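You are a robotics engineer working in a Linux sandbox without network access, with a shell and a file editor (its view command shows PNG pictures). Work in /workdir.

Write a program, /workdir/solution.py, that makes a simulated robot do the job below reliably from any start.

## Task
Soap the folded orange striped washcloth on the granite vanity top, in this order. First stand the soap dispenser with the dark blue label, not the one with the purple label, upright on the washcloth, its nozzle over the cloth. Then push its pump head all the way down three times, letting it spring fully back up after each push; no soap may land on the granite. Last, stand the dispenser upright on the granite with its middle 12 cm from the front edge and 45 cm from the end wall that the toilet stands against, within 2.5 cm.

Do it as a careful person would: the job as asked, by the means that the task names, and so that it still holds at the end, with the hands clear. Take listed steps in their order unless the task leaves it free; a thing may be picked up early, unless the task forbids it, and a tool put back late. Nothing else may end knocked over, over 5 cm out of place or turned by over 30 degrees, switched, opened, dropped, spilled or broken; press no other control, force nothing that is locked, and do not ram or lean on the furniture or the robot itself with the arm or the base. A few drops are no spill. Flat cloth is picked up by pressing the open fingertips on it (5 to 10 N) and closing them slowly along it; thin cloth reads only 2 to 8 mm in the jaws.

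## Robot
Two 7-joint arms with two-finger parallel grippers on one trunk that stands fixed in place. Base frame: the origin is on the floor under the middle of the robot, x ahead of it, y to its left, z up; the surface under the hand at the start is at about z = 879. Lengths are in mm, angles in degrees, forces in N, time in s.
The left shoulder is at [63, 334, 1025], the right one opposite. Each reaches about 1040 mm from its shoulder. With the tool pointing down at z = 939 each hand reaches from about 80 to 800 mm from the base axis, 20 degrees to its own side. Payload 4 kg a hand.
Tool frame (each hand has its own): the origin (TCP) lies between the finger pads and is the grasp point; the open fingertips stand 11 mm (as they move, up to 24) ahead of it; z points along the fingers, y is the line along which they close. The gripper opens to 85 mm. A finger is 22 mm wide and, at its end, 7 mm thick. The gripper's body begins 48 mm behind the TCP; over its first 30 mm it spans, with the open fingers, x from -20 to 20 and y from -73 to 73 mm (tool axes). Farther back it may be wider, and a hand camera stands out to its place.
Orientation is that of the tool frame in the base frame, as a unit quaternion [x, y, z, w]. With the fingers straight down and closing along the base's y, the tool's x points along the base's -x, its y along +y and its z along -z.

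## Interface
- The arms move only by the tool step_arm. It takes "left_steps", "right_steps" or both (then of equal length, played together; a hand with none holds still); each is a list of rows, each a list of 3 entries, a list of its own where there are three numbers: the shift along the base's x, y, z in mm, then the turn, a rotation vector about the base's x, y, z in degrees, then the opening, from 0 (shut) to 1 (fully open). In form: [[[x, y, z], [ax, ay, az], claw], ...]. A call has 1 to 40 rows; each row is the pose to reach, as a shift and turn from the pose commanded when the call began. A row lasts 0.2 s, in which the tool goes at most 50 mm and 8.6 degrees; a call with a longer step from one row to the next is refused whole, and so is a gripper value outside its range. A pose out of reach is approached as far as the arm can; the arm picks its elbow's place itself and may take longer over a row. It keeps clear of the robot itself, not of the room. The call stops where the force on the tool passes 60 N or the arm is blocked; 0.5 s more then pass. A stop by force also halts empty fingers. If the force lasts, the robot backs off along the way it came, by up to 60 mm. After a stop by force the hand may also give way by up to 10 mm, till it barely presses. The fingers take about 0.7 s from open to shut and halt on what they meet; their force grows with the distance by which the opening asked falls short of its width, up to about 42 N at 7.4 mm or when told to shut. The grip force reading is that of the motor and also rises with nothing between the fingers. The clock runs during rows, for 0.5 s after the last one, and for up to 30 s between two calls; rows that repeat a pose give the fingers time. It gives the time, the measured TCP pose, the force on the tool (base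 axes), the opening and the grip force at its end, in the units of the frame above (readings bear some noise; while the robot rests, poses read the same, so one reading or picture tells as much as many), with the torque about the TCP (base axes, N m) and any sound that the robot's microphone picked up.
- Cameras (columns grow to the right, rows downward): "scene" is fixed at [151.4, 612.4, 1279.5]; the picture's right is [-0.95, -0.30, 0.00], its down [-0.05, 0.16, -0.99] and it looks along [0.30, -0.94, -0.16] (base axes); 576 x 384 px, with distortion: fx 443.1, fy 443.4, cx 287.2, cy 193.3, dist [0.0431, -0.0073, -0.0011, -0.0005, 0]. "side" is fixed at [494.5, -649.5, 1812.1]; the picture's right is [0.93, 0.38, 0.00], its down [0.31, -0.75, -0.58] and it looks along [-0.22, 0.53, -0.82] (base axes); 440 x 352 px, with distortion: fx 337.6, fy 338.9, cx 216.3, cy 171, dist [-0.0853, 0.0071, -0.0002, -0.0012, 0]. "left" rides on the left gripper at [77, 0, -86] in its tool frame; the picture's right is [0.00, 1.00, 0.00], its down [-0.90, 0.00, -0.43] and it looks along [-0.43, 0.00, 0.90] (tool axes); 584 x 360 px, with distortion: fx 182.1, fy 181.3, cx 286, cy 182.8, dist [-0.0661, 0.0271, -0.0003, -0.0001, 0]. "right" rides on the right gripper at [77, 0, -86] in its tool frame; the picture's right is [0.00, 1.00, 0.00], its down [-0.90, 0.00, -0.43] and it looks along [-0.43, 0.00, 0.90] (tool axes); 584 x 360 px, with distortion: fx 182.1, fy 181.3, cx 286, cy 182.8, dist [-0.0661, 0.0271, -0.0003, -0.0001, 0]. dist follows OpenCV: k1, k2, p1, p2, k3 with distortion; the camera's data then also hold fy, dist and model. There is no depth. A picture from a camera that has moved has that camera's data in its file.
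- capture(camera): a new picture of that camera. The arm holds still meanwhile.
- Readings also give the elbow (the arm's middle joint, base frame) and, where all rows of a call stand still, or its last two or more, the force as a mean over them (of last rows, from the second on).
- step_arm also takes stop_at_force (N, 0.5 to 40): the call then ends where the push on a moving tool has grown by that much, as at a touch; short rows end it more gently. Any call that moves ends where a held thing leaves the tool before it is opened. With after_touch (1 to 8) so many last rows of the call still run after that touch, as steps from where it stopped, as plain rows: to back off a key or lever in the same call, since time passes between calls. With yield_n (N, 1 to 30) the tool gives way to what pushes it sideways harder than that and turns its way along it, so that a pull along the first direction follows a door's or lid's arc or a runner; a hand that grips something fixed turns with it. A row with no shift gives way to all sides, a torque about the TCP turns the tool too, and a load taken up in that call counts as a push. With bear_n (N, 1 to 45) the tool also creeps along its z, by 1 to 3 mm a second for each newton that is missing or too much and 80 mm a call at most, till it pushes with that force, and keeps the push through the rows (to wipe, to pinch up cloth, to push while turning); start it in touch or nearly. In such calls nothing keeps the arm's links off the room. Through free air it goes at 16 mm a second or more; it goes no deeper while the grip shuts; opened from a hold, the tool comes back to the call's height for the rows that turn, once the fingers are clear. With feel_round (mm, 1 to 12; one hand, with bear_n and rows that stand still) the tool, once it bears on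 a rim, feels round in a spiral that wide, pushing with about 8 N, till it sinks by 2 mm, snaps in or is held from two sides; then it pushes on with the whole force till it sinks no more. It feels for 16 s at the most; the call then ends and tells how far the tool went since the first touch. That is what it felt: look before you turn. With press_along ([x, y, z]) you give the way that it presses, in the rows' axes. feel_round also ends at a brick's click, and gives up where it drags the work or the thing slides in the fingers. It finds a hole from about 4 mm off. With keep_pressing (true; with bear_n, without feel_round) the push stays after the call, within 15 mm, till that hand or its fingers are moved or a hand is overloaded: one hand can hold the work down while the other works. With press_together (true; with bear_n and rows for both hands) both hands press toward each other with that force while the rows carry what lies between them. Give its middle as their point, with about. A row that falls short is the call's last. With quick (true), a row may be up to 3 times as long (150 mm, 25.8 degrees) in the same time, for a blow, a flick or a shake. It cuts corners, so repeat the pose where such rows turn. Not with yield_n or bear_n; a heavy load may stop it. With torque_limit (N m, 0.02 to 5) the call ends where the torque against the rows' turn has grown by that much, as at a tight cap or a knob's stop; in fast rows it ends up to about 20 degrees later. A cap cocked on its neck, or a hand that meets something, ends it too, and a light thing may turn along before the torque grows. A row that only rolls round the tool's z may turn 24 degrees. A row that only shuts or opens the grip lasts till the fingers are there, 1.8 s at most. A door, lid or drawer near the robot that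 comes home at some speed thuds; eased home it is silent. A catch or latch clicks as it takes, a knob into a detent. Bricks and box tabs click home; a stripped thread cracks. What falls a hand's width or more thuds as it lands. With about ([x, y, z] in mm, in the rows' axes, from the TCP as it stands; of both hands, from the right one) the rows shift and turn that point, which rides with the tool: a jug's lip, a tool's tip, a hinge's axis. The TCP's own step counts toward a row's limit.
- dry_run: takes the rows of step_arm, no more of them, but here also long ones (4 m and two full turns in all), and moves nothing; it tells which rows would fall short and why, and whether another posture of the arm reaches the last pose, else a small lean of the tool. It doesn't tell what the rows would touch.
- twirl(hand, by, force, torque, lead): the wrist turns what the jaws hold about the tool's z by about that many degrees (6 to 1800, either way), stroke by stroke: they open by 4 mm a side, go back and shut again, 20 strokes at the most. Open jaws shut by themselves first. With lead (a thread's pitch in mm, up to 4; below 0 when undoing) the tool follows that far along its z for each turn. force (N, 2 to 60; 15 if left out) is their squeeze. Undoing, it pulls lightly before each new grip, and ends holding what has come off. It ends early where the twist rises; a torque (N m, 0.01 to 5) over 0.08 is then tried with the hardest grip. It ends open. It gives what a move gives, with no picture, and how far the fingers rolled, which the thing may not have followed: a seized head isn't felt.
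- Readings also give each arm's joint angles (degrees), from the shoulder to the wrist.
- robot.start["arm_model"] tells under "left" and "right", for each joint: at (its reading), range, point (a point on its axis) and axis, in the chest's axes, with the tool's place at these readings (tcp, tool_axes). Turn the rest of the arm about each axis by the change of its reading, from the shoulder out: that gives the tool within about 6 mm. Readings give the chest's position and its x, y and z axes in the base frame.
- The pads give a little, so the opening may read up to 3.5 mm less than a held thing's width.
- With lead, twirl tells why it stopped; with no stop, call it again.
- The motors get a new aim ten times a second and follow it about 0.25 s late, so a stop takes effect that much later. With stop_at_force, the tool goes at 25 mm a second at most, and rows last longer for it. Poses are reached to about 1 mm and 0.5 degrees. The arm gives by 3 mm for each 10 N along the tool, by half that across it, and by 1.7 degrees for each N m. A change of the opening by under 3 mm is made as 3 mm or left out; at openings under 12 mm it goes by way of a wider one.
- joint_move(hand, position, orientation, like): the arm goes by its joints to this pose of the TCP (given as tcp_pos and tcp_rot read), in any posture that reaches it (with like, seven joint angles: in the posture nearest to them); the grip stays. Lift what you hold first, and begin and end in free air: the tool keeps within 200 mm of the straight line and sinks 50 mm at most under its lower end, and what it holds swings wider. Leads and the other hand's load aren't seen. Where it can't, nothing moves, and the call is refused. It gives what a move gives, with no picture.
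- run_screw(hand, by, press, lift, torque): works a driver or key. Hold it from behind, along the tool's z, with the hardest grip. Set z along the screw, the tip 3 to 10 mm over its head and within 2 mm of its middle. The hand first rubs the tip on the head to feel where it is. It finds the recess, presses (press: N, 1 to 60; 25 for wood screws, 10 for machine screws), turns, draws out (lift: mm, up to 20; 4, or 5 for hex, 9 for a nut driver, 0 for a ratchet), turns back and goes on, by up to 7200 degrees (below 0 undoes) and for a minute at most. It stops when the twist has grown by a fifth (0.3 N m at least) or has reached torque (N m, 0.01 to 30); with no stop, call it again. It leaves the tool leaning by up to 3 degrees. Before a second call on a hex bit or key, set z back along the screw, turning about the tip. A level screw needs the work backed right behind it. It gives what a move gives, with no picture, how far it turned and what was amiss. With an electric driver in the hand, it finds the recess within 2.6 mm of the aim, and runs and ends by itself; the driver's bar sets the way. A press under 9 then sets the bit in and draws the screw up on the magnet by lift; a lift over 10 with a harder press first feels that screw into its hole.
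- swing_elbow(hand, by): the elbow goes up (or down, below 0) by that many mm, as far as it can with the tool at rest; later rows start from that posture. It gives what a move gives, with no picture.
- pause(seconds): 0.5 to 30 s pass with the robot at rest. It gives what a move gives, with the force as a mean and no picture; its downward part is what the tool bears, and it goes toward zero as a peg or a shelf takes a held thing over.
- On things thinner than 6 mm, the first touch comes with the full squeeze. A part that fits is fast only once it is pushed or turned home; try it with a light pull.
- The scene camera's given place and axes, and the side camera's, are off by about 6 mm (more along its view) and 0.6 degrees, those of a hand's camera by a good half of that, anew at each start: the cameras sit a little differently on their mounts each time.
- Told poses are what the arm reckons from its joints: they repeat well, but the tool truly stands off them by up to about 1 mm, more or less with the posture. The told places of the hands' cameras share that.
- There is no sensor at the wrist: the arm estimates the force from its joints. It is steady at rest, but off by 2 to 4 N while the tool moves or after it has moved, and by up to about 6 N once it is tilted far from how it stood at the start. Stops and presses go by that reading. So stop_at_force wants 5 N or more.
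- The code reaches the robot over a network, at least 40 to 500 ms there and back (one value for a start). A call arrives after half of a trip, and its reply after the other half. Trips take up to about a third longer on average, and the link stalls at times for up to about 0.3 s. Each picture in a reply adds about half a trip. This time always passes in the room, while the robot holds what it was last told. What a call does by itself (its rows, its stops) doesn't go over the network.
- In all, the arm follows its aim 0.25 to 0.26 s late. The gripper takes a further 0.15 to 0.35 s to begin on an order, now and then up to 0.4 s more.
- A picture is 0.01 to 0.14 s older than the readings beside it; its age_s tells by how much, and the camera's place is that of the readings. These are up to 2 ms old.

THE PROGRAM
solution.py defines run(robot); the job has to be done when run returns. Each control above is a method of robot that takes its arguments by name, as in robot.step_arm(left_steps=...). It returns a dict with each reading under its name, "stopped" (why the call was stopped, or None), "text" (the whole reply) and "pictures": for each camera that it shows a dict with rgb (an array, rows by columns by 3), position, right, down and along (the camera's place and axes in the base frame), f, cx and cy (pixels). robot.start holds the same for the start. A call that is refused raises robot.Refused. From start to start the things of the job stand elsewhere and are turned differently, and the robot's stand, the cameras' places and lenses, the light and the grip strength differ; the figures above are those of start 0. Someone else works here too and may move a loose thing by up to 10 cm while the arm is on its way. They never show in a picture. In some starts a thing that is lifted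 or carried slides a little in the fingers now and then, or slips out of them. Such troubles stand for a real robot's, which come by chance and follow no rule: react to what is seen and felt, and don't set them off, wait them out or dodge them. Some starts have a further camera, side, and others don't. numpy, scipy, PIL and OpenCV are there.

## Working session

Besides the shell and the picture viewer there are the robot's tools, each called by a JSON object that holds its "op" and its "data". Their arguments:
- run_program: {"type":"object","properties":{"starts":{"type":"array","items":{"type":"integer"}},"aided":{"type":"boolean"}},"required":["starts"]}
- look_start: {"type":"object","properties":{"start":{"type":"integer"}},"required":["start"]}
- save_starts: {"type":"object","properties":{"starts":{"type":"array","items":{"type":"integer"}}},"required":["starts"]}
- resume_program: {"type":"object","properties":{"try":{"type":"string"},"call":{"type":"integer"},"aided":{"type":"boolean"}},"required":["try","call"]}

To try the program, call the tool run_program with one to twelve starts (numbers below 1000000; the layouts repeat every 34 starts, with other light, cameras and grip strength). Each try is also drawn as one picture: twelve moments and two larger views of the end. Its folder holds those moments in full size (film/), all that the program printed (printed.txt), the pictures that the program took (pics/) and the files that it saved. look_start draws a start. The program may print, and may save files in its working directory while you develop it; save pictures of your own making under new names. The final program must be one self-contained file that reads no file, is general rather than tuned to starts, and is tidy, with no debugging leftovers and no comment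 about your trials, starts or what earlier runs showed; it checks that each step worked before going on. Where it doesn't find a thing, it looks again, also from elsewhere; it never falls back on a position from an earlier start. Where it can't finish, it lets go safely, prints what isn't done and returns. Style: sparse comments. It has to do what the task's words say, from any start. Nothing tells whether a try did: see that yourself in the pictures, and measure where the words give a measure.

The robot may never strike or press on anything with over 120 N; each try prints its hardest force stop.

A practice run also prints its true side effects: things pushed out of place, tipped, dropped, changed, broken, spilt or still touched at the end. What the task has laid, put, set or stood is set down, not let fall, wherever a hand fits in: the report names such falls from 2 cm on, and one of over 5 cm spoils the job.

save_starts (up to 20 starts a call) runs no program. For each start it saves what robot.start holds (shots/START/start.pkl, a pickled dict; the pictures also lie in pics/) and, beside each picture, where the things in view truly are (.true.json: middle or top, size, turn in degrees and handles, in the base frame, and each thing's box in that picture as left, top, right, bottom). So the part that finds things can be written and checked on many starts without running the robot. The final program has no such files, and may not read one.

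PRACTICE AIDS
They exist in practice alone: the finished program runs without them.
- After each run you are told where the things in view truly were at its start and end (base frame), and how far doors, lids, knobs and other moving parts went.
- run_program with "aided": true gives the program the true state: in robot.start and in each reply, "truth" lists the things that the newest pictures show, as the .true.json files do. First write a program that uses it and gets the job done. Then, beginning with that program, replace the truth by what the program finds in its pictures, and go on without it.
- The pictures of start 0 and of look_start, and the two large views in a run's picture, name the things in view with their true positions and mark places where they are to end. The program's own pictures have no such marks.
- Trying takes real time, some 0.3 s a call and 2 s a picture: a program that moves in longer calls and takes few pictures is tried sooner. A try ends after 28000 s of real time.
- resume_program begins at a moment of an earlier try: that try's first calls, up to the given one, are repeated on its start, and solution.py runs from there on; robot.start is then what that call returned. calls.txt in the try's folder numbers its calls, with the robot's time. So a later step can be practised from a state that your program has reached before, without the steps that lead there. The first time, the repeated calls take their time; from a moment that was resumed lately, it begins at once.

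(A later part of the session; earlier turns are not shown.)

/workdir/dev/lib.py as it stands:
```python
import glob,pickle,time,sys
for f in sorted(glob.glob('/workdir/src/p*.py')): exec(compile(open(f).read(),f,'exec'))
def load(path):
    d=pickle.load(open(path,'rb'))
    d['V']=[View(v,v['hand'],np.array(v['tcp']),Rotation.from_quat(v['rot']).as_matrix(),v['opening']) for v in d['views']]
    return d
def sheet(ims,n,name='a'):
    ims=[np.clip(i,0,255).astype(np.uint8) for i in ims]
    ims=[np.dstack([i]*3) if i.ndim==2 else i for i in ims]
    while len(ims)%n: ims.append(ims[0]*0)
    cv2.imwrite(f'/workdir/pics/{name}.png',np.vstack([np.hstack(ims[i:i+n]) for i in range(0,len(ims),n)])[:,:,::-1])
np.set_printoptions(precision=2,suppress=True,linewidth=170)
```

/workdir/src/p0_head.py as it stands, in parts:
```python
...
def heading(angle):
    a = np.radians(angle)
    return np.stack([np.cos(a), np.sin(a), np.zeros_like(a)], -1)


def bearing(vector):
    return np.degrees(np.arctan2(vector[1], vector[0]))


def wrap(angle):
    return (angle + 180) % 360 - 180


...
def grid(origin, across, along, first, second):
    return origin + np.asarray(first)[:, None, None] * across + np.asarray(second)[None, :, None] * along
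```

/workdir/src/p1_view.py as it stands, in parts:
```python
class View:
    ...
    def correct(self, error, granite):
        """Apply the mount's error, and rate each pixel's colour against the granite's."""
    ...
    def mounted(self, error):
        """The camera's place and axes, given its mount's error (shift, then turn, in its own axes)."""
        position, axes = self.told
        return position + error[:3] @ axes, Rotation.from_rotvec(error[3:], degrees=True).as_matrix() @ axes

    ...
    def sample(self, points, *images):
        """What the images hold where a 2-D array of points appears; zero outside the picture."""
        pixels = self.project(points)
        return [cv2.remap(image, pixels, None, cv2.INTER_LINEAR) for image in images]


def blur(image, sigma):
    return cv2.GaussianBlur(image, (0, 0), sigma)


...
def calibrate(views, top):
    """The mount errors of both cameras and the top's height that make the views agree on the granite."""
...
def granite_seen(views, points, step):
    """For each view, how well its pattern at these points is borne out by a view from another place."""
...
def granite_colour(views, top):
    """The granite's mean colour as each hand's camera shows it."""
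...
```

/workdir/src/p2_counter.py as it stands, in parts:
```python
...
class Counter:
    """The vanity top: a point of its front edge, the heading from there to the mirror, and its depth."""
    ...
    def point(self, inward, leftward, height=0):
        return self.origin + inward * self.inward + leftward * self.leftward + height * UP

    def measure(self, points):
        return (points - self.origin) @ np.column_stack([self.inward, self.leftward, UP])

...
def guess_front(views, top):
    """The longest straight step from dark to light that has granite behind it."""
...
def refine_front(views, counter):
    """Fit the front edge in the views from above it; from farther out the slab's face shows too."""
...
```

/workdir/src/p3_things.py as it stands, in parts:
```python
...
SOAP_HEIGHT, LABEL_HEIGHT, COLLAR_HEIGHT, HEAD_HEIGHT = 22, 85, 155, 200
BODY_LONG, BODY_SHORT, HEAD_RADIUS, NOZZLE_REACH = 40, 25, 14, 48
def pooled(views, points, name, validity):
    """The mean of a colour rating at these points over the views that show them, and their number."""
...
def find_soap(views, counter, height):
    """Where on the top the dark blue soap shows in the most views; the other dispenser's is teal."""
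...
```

```bash
cd /workdir; cat >> src/p3_things.py <<'E'

def contrast(view, inner, outer):
    """From -1 to 1, how much paler the inner points look than their outer partners."""
    count = inner.shape[-2]
    (bright,), (dark,) = (view.sample(points.reshape(-1, count, 3), view.pale) for points in (inner, outer))
    step = np.tanh((bright - dark) / 0.1)
    return (np.minimum(step, np.clip((bright - 0.85) / 0.25, 0, 1)) * (dark > 0)).reshape(inner.shape[:-1])


def find_head(views, guess, reach, rise):
    """The top of the white pump head, within reach sideways and rise up or down, and its score."""
    rim = heading(np.arange(0, 360, 15.0))
    for step in (2, 0.5):
        sideways, upward = np.arange(-reach, reach + step, step), np.arange(-rise, rise + step, step)
        places = guess + np.reshape(np.meshgrid(sideways, sideways, upward), (3, -1)).T
        scores = np.concatenate([
            sum(contrast(view, part + rim * (HEAD_RADIUS - 2.5), part + rim * (HEAD_RADIUS + 2.5)).mean(1).clip(0) ** 2
                for view in views)
            for part in np.array_split(places[:, None], len(places) // 20000 + 1)])
        scores -= 0.002 * abs(places[:, 2] - guess[2])
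        near = (scores > scores.max() * 0.95) & (np.linalg.norm(places - places[scores.argmax()], axis=1) < 6)
        guess, reach, rise = places[near].mean(0), 3, min(rise, 3)
    return guess, scores.max()


def find_nozzle(views, head):
    """The nozzle's heading: a pale bar out from the head, on the side of the label's dark blue band."""
    angles = np.arange(0, 360, 2.0)
    out, side = heading(angles)[:, None], heading(angles + 90)[:, None]
    bar = head - 3 * UP + out * np.arange(19, 43, 3)[:, None]
    band = head - UP * (HEAD_HEIGHT - LABEL_HEIGHT) + out * (BODY_SHORT - 2) + side * np.arange(-18, 19, 6)[:, None]
    scores = 0
    for view in views:
        flanks = [contrast(view, bar + sign * side * 1.5, bar + sign * side * 7.5).mean(1) for sign in (-1, 1)]
        blue, = view.sample(band, view.blue)
        scores = scores + np.minimum(*flanks).clip(0) ** 2 + 0.1 * blue.mean(1) * (out[:, 0] @ (view.position - head) > 0)
    scores = ndimage.gaussian_filter1d(scores, 1, mode="wrap")
    find_nozzle.debug = np.array([scores.max(), scores[abs(wrap(angles - angles[scores.argmax()])) > 30].max()])
    return angles[scores.argmax()]

E
cat > dev/t5.py <<'E'
exec(open('/workdir/dev/lib.py').read())
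for s in (36,37,41,42):
    d=load(f'runs/010_start{s}/views.pkl'); O,U,W=d['O'],d['U'],d['W']
    V=d['V']
    err,top=calibrate(V,879)
    for v in V: v.position,v.axes=v.mounted(err[v.hand])
    col=granite_colour(V,top)
    for v in V: v.correct(err[v.hand],col[v.hand])
    c=refine_front(V,guess_front(V,top)); c.depth=500
    tb=d['truth']['blue soap bottle']; H=np.array(tb['centre']); H[2]=1080
    for sel in ([0,1,2,3],[2],[4],[8],[9],[2,8],[2,9],[4,8],[4,8,9]):
        vs=[V[i] for i in sel]; t=time.time()
        B=find_soap(vs,c,0); sd=find_soap.debug
        if B is None: B=H-UP*200+[7,-7,0]
        h,sc=find_head(vs,B+UP*200,30,0 if len(sel)==1 else 8)
        n=find_nozzle(vs,h)
        print(s,sel,'soap',(B-H)[:2].round(),round(sd,2),'head',(h-H).round(1),round(sc,2),'noz',wrap(n-tb['yaw']+90),find_nozzle.debug,round(time.time()-t,1))
E
python3 dev/t5.py
```

```text
36 [0, 1, 2, 3] soap [-9. -2.] 0.52 head [ 2.  -0.9 -3.5] 0.95 noz 0.0 [1.04 0.2 ] 0.1
36 [2] soap [ -1. -26.] 0.27 head [ 0.1  0.5 -1.5] 0.95 noz 0.0 [1.03 0.21] 0.0
36 [4] soap [ 11. -10.] 0.39 head [ 0.1  0.8 -1.5] 0.93 noz 0.0 [0.98 0.09] 0.0
36 [8] soap [7. 6.] 0.54 head [ 0.4  0.1 -1.5] 0.91 noz 0.0 [0.98 0.19] 0.0
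36 [9] soap [ 7. -7.] 0.03 head [-0.2 -1.2  0. ] 0.95 noz 0.0 [0.91 0.04] 0.0
36 [2, 8] soap [-1. -2.] 0.39 head [ 0.7  0.6 -2.3] 1.83 noz 0.0 [2.   0.26] 0.1
36 [2, 9] soap [ -1. -26.] 0.27 head [ 1.1 -0.3 -2.9] 1.9 noz 0.0 [1.99 0.21] 0.1
36 [4, 8] soap [ 7. -2.] 0.49 head [ 1.   0.8 -3.2] 1.83 noz 0.0 [1.93 0.23] 0.1
36 [4, 8, 9] soap [ 7. -2.] 0.49 head [ 1.3  0.6 -4.1] 2.76 noz 0.0 [2.76 0.23] 0.1
37 [0, 1, 2, 3] soap [-12. -13.] 0.46 head [ 16.8 -10.9   9.3] 0.36 noz 42.0 [0.29 0.09] 0.1
37 [2] soap [-17.   4.] 0.31 head [nan nan nan] nan noz -170.0 [0. 0.] 0.0
37 [4] soap [ 17. -19.] 0.27 head [-1.2 -0.1  1.5] 0.76 noz 2.0 [0.7  0.15] 0.0
37 [8] soap [14. -5.] 0.27 head [43.9  3.3  1.5] 0.53 noz -50.0 [0.12 0.05] 0.0
37 [9] soap [ 7. -7.] 0.09 head [-12.  -12.2   0. ] 0.49 noz -148.0 [0.13 0.1 ] 0.0
37 [2, 8] soap [-6. -7.] 0.22 head [-1.4 -3.8  2.6] 0.51 noz 70.0 [0.49 0.07] 0.1
37 [2, 9] soap [-17.   4.] 0.31 head [-11.5 -11.8  -1.4] 0.5 noz -148.0 [0.13 0.1 ] 0.1
37 [4, 8] soap [ 14. -10.] 0.29 head [ 1.9 -0.5 -3.5] 1.27 noz 0.0 [0.69 0.57] 0.1
37 [4, 8, 9] soap [ 14. -10.] 0.29 head [ 1.9 -0.4 -3.5] 1.31 noz 70.0 [0.76 0.69] 0.1
41 [0, 1, 2, 3] soap [-8. -4.] 0.49 head [ 0.3 -2.  -2.1] 1.97 noz -3.0 [1.43 0.65] 0.1
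41 [2] soap [-12.  12.] 0.33 head [-1.1 -1.4 -0.9] 0.95 noz -1.0 [1.01 0.22] 0.0
41 [4] soap [  8. -12.] 0.37 head [-1.4 -0.3 -0.9] 0.92 noz 1.0 [0.96 0.17] 0.0
41 [8] soap [12.  4.] 0.54 head [ 3.5 -2.9 -0.9] 0.89 noz -1.0 [0.96 0.17] 0.0
41 [9] soap [ 7. -7.] 0.05 head [ 2.4 -3.7  0. ] 0.91 noz -1.0 [0.92 0.38] 0.0
41 [2, 8] soap [-0.  4.] 0.42 head [ 2.3 -2.8 -3.5] 1.68 noz -3.0 [1.14 0.31] 0.0
41 [2, 9] soap [-12.  12.] 0.33 head [ 2.7 -3.8 -4.5] 1.87 noz -1.0 [1.67 0.36] 0.0
41 [4, 8] soap [12. -4.] 0.49 head [ 0.4 -0.8 -1.9] 1.48 noz -1.0 [1.49 0.26] 0.0
41 [4, 8, 9] soap [12. -4.] 0.48 head [ 2.4 -1.5 -4.7] 2.24 noz -1.0 [1.88 0.3 ] 0.1
42 [0, 1, 2, 3] soap [-9.  5.] 0.52 head [-39.7  33.6  -0.4] 0.25 noz -153.0 [0.24 0.1 ] 0.1
42 [2] soap [-17.   9.] 0.42 head [-38.7  32.9  -1.3] 0.24 noz -153.0 [0.24 0.1 ] 0.0
42 [4] soap [  7. -15.] 0.34 head [-1.   0.4 -1.3] 0.91 noz 1.0 [0.96 0.11] 0.0
42 [8] soap [7. 5.] 0.54 head [-1.2 -1.1 -1.3] 0.9 noz 1.0 [0.96 0.25] 0.0
42 [9] soap [ 7. -7.] 0.05 head [-1.4 -0.8  0. ] 0.92 noz -1.0 [0.95 0.25] 0.0
42 [2, 8] soap [-9.  5.] 0.47 head [ 2.1  0.9 -5.9] 0.9 noz 1.0 [1.94 0.28] 0.0
42 [2, 9] soap [-17.   9.] 0.42 head [-1.  -0.6 -2. ] 0.92 noz -1.0 [1.83 0.23] 0.0
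42 [4, 8] soap [ 7. -3.] 0.45 head [ 0.5 -0.1 -4. ] 1.81 noz 1.0 [1.92 0.31] 0.0
42 [4, 8, 9] soap [ 7. -3.] 0.45 head [ 0.1 -0.1 -3.7] 2.71 noz 1.0 [2.87 0.31] 0.1/workdir/src/p3_things.py:87: RuntimeWarning: Mean of empty slice.
  guess, reach, rise = places[near].mean(0), 3, min(rise, 3)
numpy/_core/_methods.py:136: RuntimeWarning: invalid value encountered in divide
  ret = um.true_divide(
```

```bash
cd /workdir; cat > dev/t6.py <<'E'
exec(open('/workdir/dev/lib.py').read())
def carve(views,counter):
    step=3
    plane=counter.plane(0,step)
    seen=granite_seen(views,plane,step)
    heights=np.arange(40,200,20)
    cells=grid(counter.point(0,0),counter.inward,counter.leftward,np.arange(0,500,6.),np.arange(-400,400,6.))
    free=np.zeros((len(heights),*cells.shape[:2]),np.float32)
    for view,clear in zip(views,seen):
        orange,=view.sample(plane,view.orange)
        clear=np.maximum(ndimage.minimum_filter(clear,3),orange)
        for k,h in enumerate(heights):
            P=cells+UP*h; H=view.position[2]-counter.origin[2]
            if H<h+50: continue
            X=counter.measure(view.position+(P-view.position)*H/(H-h))
            free[k]=np.maximum(free[k],cv2.remap(clear,((X[...,1]+1000)/step).astype(np.float32),((X[...,0]+40)/step).astype(np.float32),cv2.INTER_LINEAR))
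    return heights,cells,free
ims=[]
for s in (36,37,41,42):
    d=load(f'runs/010_start{s}/views.pkl'); O,U,W=d['O'],d['U'],d['W']
    V=d['V']
    err,top=calibrate(V,879)
    for v in V: v.position,v.axes=v.mounted(err[v.hand])
    col=granite_colour(V,top)
    for v in V: v.correct(err[v.hand],col[v.hand])
    c=Counter(O+800*W,bearing(U),500)
    hs,cells,free=carve(V[:9],c)
    for k in (0,3,5,6):
        im=np.dstack([free[k]*255]*3); im[free[k]<0.6]*=[1,0.3,0.3]; im[...,0][free[k]<0.6]+=80
        im=cv2.resize(im,None,fx=3,fy=3,interpolation=cv2.INTER_NEAREST)
        for (u,v,r) in((385,724,53),(460,824,14),(*Counter(O,bearing(U)).measure(np.array(d['truth']['blue soap bottle']['centre']))[:2],14)):
            cv2.circle(im,(int((v-400)/2),int(u/2)),int(r/2),(0,200,0),1)
        ims.append(im)
sheet(ims,4)
E
python3 dev/t6.py
```

```text
(no output)
```

View /workdir/pics/a.png

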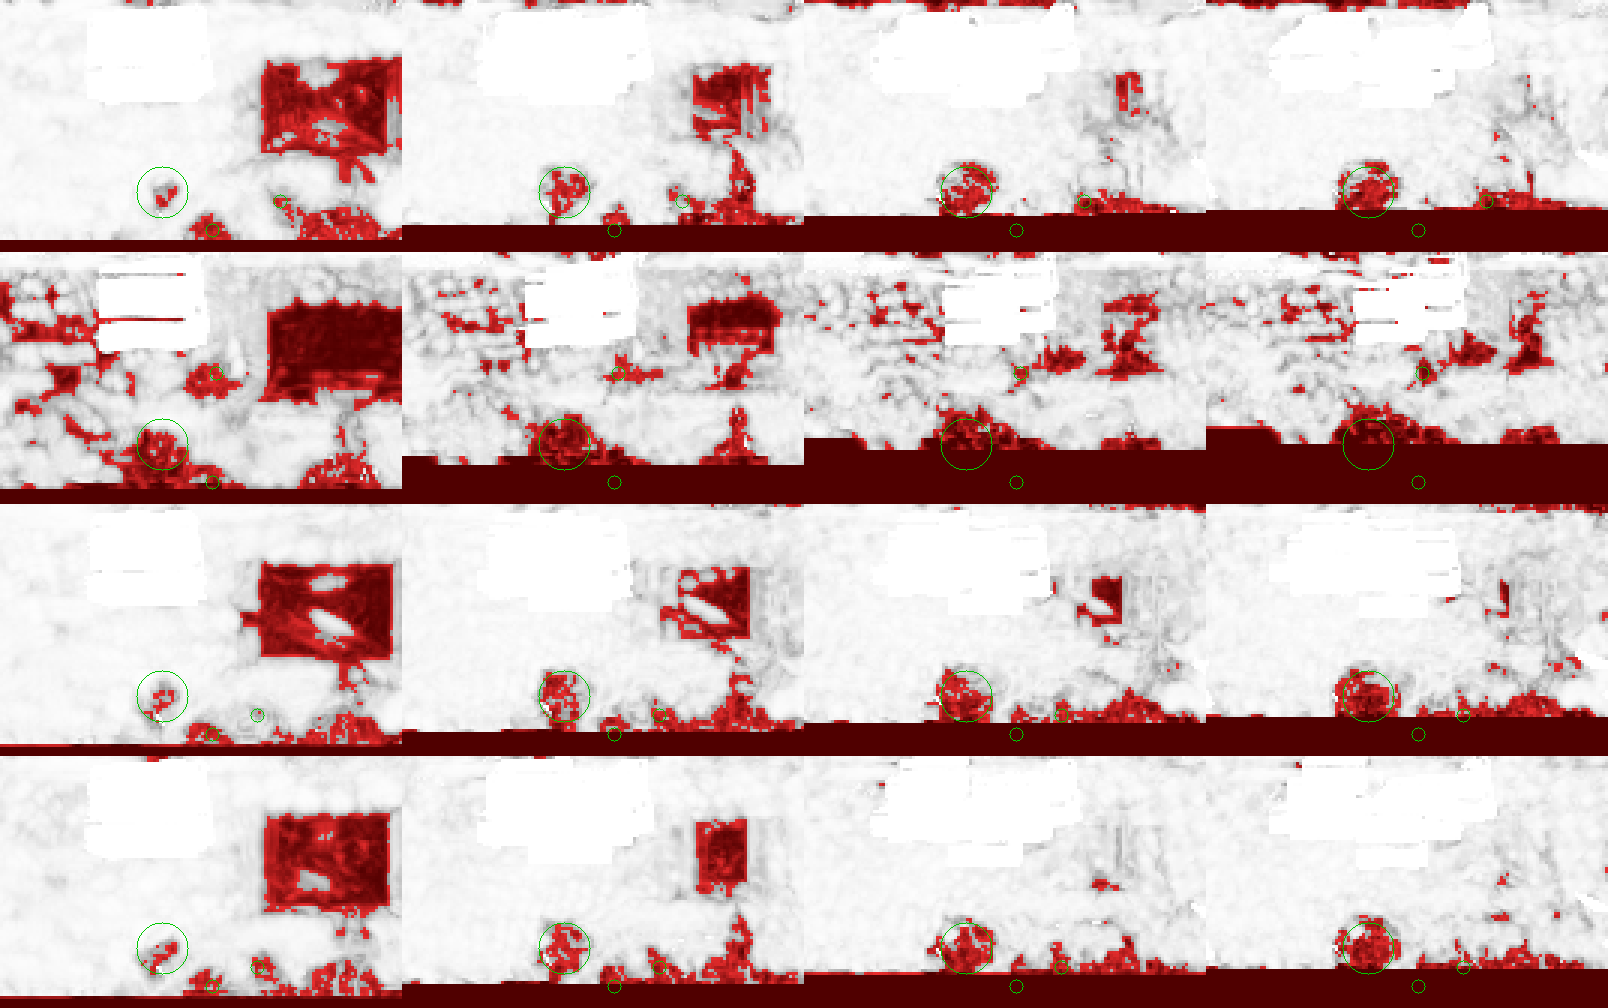

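```bash
cd /workdir; cat > dev/t7.py <<'E'
exec(open('/workdir/dev/lib.py').read())
ims=[]
for s in (36,37,41,42):
    d=load(f'runs/010_start{s}/views.pkl'); O,U,W=d['O'],d['U'],d['W']
    V=d['V']
    err,top=calibrate(V,879)
    for v in V: v.position,v.axes=v.mounted(err[v.hand])
    col=granite_colour(V,top)
    for v in V: v.correct(err[v.hand],col[v.hand]); v.dark=np.clip((0.75-blur(v.pale,0.7))/0.2,0,1)
    c=Counter(O+800*W,bearing(U),500)
    vs=[V[i] for i in (0,1,2,3,4,5,6,8)]
    for h in (40,80,120,160):
        cells=grid(c.point(0,0,h),c.inward,c.leftward,np.arange(0,500,6.),np.arange(-400,400,6.))
        f,n=pooled(vs,cells,'dark','open')
        im=np.dstack([255-f*255]*3); im[(f>0.8)&(n>1.5)]=[200,0,0]
        im=cv2.resize(im,None,fx=3,fy=3,interpolation=cv2.INTER_NEAREST)
        for (u,v,r) in((385,724,53),(460,824,14),(*Counter(O,bearing(U)).measure(np.array(d['truth']['blue soap bottle']['centre']))[:2],14)):
            cv2.circle(im,(int((v-400)/2),int(u/2)),int(r/2),(0,200,0),1)
        ims.append(im)
    B=np.array(d['truth']['blue soap bottle']['centre']); B[2]=top+170
    t=time.time(); h,sc=find_head(vs,B,200,0); print(s,Counter(O,bearing(U)).measure(h),sc,wrap(find_nozzle(vs,h)-bearing(U)),find_nozzle.debug,time.time()-t)
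sheet(ims,4)
E
python3 dev/t7.py
```

```text
36 [460.96 824.65 169.46] 3.930678 138.0 [3.68 0.45] 0.8804914951324463
37 [458.43 822.94 172.54] 1.211183 139.0 [1.57 0.18] 0.6924302577972412
41 [461.57 822.73 170.09] 5.1075716 140.0 [3.77 0.62] 0.5600736141204834
42 [459.09 824.77 169.7 ] 2.619358 140.0 [2.77 0.38] 0.5480978488922119
```

View /workdir/pics/a.png

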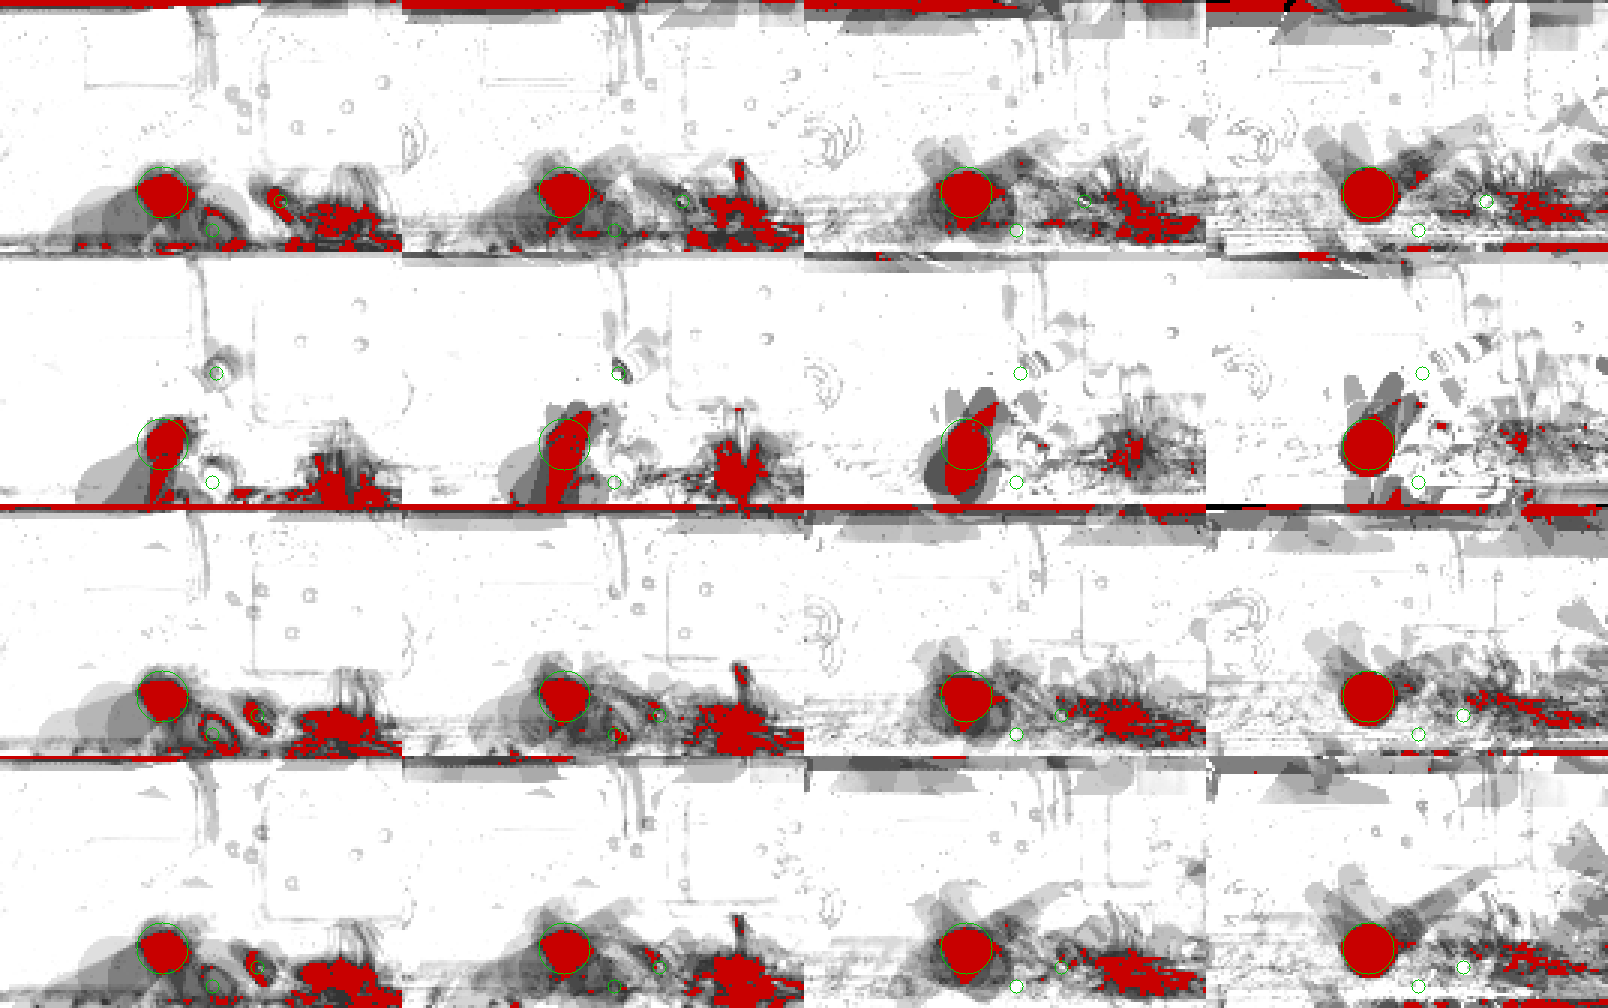

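```bash
cd /workdir; grep -h "^\[(" runs/009_*/printed.txt | sed 's/np.float64//g; s/[()]//g' | cut -c1-230; grep -h "SLIP\|MOVED\|^grip" runs/009_*/printed.txt | cut -c1-150; grep -v "^      B" runs/009_start44/log.txt | sed -n '12,15p;27,33p;37,42p' | cut -c1-200
```

```text
[16.7, 7.6, 2.1, 13.2, 12.9, 4.5, 9.6, 18.7, 7.1, 6.7, 24.6, 9.5, 3.7, 29.3, 12.1, 2.3, 37.9, 13.0, 2.0, 46.1, 13.0]
[15.7, 8.8, 3.1, 11.9, 12.9, 5.6, 8.6, 17.2, 8.3, 5.0, 22.5, 11.1, 2.5, 28.6, 13.0, 1.8, 39.7, 13.0, 1.7, 45.9, 13.0]
[15.3, 7.8, 3.9, 11.0, 12.8, 6.8, 7.8, 16.8, 9.7, 3.8, 21.7, 12.9, 2.9, 32.0, 13.0, 2.5, 43.3, 13.0, 2.3, 49.3, 13.0]
[16.7, 10.8, 2.6, 13.0, 15.7, 5.1, 9.3, 20.4, 8.0, 6.2, 25.0, 10.7, 3.3, 31.2, 13.0, 2.7, 41.8, 13.0, 2.3, 48.9, 13.0]
[15.5, 10.1, 3.2, 11.9, 12.7, 6.1, 8.2, 16.7, 8.6, 4.8, 21.6, 11.6, 2.7, 28.3, 13.0, 1.9, 38.3, 13.0, 1.7, 45.1, 13.0]
[15.8, 7.9, 4.2, 11.7, 11.9, 7.2, 7.7, 15.6, 10.5, 4.5, 20.9, 13.0, 3.5, 30.4, 13.0, 2.8, 41.7, 13.0, 2.7, 47.3, 13.0]
[16.1, 9.8, 2.8, 12.3, 14.3, 5.3, 9.0, 19.1, 7.7, 6.1, 23.0, 10.2, 2.7, 28.4, 12.9, 2.2, 38.9, 13.0, 1.9, 46.3, 13.0]
[16.1, 10.2, 2.8, 12.6, 14.7, 5.2, 9.0, 19.3, 8.1, 5.8, 23.8, 10.7, 2.7, 29.8, 13.0, 2.3, 40.4, 13.0, 2.1, 48.2, 13.0]
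grip 26.8 32.7
grip 26.7 37.0
MOVED 0 mini hair clip jaw [465. -42. 884.] [500. -90. 884.]
MOVED pre mini hair clip jaw [500. -90. 884.] [465. -42. 884.]
MOVED pre mini hair clip jaw [465. -42. 884.] [500. -90. 884.]
grip 26.9 36.5
MOVED leg1 mini hair clip jaw [500. -90. 884.] [465. -42. 884.]
MOVED leg1 mini hair clip jaw [465. -42. 884.] [500. -90. 884.]
MOVED leg1 mini hair clip jaw [500. -90. 884.] [465. -42. 884.]
MOVED leg1 mini hair clip jaw [465. -42. 884.] [500. -90. 884.]
MOVED leg1 mini hair clip jaw [500. -90. 884.] [465. -42. 884.]
MOVED leg1 mini hair clip jaw [465. -42. 884.] [500. -90. 884.]
MOVED leg1 mini hair clip jaw [500. -90. 884.] [465. -42. 884.]
MOVED leg1 mini hair clip jaw [465. -42. 884.] [500. -90. 884.]
MOVED placed mini hair clip jaw [500. -90. 884.] [465. -42. 884.]
MOVED placed mini hair clip jaw [465. -42. 884.] [500. -90. 884.]
MOVED over mini hair clip jaw [500. -90. 884.] [465. -42. 884.]
MOVED over mini hair clip jaw [465. -42. 884.] [500. -90. 884.]
MOVED pre2 mini hair clip jaw [500. -90. 884.] [465. -42. 884.]
MOVED pre2 mini hair clip jaw [465. -42. 884.] [500. -90. 884.]
MOVED leg2 mini hair clip jaw [500. -90. 884.] [465. -42. 884.]
MOVED leg2 mini hair clip jaw [465. -42. 884.] [500. -90. 884.]
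MOVED leg2 mini hair clip jaw [500. -90. 884.] [465. -42. 884.]
MOVED leg2 mini hair clip jaw [465. -42. 884.] [500. -90. 884.]
MOVED leg2 mini hair clip jaw [500. -90. 884.] [465. -42. 884.]
MOVED end mini hair clip jaw [465. -42. 884.] [500. -90. 884.]
grip 26.7 37.0
grip 26.7 30.5
grip 26.8 24.0
SLIP leg1 t=18.5 [-1.2 -0.2 -2.2] tilt 0 o=26.8 g=23.7 None
SLIP leg1 t=23.1 [ 0.5 -0.2 -5.9] tilt 0 o=26.4 g=23.7 None
MOVED 0 mini hair clip jaw [515. -42. 884.] [550. -90. 884.]
MOVED pre mini hair clip jaw [550. -90. 884.] [515. -42. 884.]
MOVED pre mini hair clip jaw [515. -42. 884.] [550. -90. 884.]
grip 26.9 39.8
MOVED leg1 mini hair clip jaw [550. -90. 884.] [515. -42. 884.]
MOVED leg1 mini hair clip jaw [515. -42. 884.] [550. -90. 884.]
MOVED leg1 mini hair clip jaw [550. -90. 884.] [515. -42. 884.]
MOVED leg1 mini hair clip jaw [515. -42. 884.] [550. -90. 884.]
MOVED leg1 mini hair clip jaw [550. -90. 884.] [515. -42. 884.]
MOVED leg1 mini hair clip jaw [515. -42. 884.] [550. -90. 884.]
MOVED leg1 mini hair clip jaw [550. -90. 884.] [515. -42. 884.]
MOVED leg1 mini hair clip jaw [515. -42. 884.] [550. -90. 884.]
MOVED placed mini hair clip jaw [550. -90. 884.] [515. -42. 884.]
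MOVED placed mini hair clip jaw [515. -42. 884.] [550. -90. 884.]
MOVED over mini hair clip jaw [550. -90. 884.] [515. -42. 884.]
MOVED over mini hair clip jaw [515. -42. 884.] [550. -90. 884.]
MOVED pre2 mini hair clip jaw [550. -90. 884.] [515. -42. 884.]
MOVED pre2 mini hair clip jaw [515. -42. 884.] [550. -90. 884.]
MOVED leg2 mini hair clip jaw [550. -90. 884.] [515. -42. 884.]
MOVED leg2 mini hair clip jaw [515. -42. 884.] [550. -90. 884.]
MOVED leg2 mini hair clip jaw [550. -90. 884.] [515. -42. 884.]
MOVED leg2 mini hair clip jaw [515. -42. 884.] [550. -90. 884.]
MOVED leg2 mini hair clip jaw [550. -90. 884.] [515. -42. 884.]
MOVED end mini hair clip jaw [515. -42. 884.] [550. -90. 884.]
MOVED 0 mini hair clip jaw [500. -40. 884.] [465.   8. 884.]
MOVED pre mini hair clip jaw [465.   8. 884.] [500. -40. 884.]
grip 26.9 21.7
MOVED leg1 mini hair clip jaw [500. -40. 884.] [465.   8. 884.]
MOVED leg1 mini hair clip jaw [465.   8. 884.] [500. -40. 884.]
MOVED leg1 mini hair clip jaw [500. -40. 884.] [465.   8. 884.]
MOVED leg1 mini hair clip jaw [465.   8. 884.] [500. -40. 884.]
MOVED leg1 mini hair clip jaw [500. -40. 884.] [465.   8. 884.]
MOVED leg1 mini hair clip jaw [465.   8. 884.] [500. -40. 884.]
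MOVED leg1 mini hair clip jaw [500. -40. 884.] [465.   8. 884.]
MOVED leg1 mini hair clip jaw [465.   8. 884.] [500. -40. 884.]
MOVED placed mini hair clip jaw [500. -40. 884.] [465.   8. 884.]
MOVED placed mini hair clip jaw [465.   8. 884.] [500. -40. 884.]
MOVED over mini hair clip jaw [500. -40. 884.] [465.   8. 884.]
MOVED over mini hair clip jaw [465.   8. 884.] [500. -40. 884.]
MOVED pre2 mini hair clip jaw [500. -40. 884.] [465.   8. 884.]
MOVED pre2 mini hair clip jaw [465.   8. 884.] [500. -40. 884.]
MOVED leg2 mini hair clip jaw [500. -40. 884.] [465.   8. 884.]
MOVED leg2 mini hair clip jaw [465.   8. 884.] [500. -40. 884.]
MOVED leg2 mini hair clip jaw [500. -40. 884.] [465.   8. 884.]
MOVED leg2 mini hair clip jaw [465.   8. 884.] [500. -40. 884.]
MOVED leg2 mini hair clip jaw [500. -40. 884.] [465.   8. 884.]
MOVED end mini hair clip jaw [465.   8. 884.] [500. -40. 884.]
grip right 27.2 [331.1, -125.1, 1062.9] F [-0.3, -1.0, -1.8] T [0.23, -0.17, 0.19] o 49.6 0.0 q [ 34 -21  -1 133  -4  28   6]  
by right 28.8 [285.1, -161.7, 1130.7] F [0.7, -1.3, -1.3] T [0.17, 0.18, 0.2] o 49.6 0.1 q [ 34 -34   0 125  -4  48   6]  
go right 30.6 [284.8, -161.8, 1187.8] F [0.1, 0.3, -0.2] T [-0.15, 0.21, -0.08] o 0.0 19.4 q [ 32 -19  -2  98  -2  80   4]  
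go right 31.8 [332.3, -122.4, 1167.9] F [-1.0, -1.2, 0.0] T [0.2, -0.05, 0.09] o 0.0 18.7 q [33  4 -4 80  0 96  1]  
by right 55.8 [333.2, -121.5, 1100.8] F [-3.1, -1.4, 47.1] T [-0.2, 0.28, 0.02] o 0.0 14.0 q [32  4 -6 92  0 83  1]  
by right 58.6 [332.2, -123.4, 1130.0] F [-1.9, -3.4, -1.3] T [0.39, -0.29, 0.01] o 0.0 20.2 q [32  4 -6 87  0 89  1]  
go right 59.4 [332.0, -122.6, 1168.5] F [-0.3, -0.9, 0.7] T [0.0, -0.03, 0.05] o 0.0 19.5 q [32  4 -6 80  1 96  0]  
go right 61.0 [285.7, -161.0, 1153.2] F [-1.9, -1.5, -0.8] T [0.1, -0.23, 0.04] o 50.0 0.0 q [ 33 -26  -1 113  -3  63   5]  
go right 63.3 [329.1, -126.1, 1059.1] F [-0.5, -1.4, -1.9] T [0.06, -0.11, 0.09] o 50.0 0.1 q [ 32 -16  -3 125  -4  41   5]  
grip right 65.2 [328.8, -126.3, 1059.1] F [-0.7, -1.3, -1.7] T [0.07, -0.11, 0.08] o 26.4 23.8 q [ 32 -16  -2 125  -4  41   5]  
go right 66.0 [328.2, -126.6, 1076.0] F [0.3, -0.9, -1.9] T [-0.02, 0.15, 0.08] o 26.4 24.0 q [ 32 -17  -3 122  -4  45   5]  
grip right 73.8 [347.0, -352.7, 1040.7] F [1.1, -0.6, -1.3] T [-0.02, 0.23, 0.18] o 49.6 0.0 q [ 40 -26  50 127  -3  50  50]  
by right 75.2 [304.2, -386.4, 1136.3] F [-1.0, -2.0, -1.0] T [0.21, -0.13, 0.11] o 49.6 0.1 q [ 32 -34  41 112   0  73  46]  
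```

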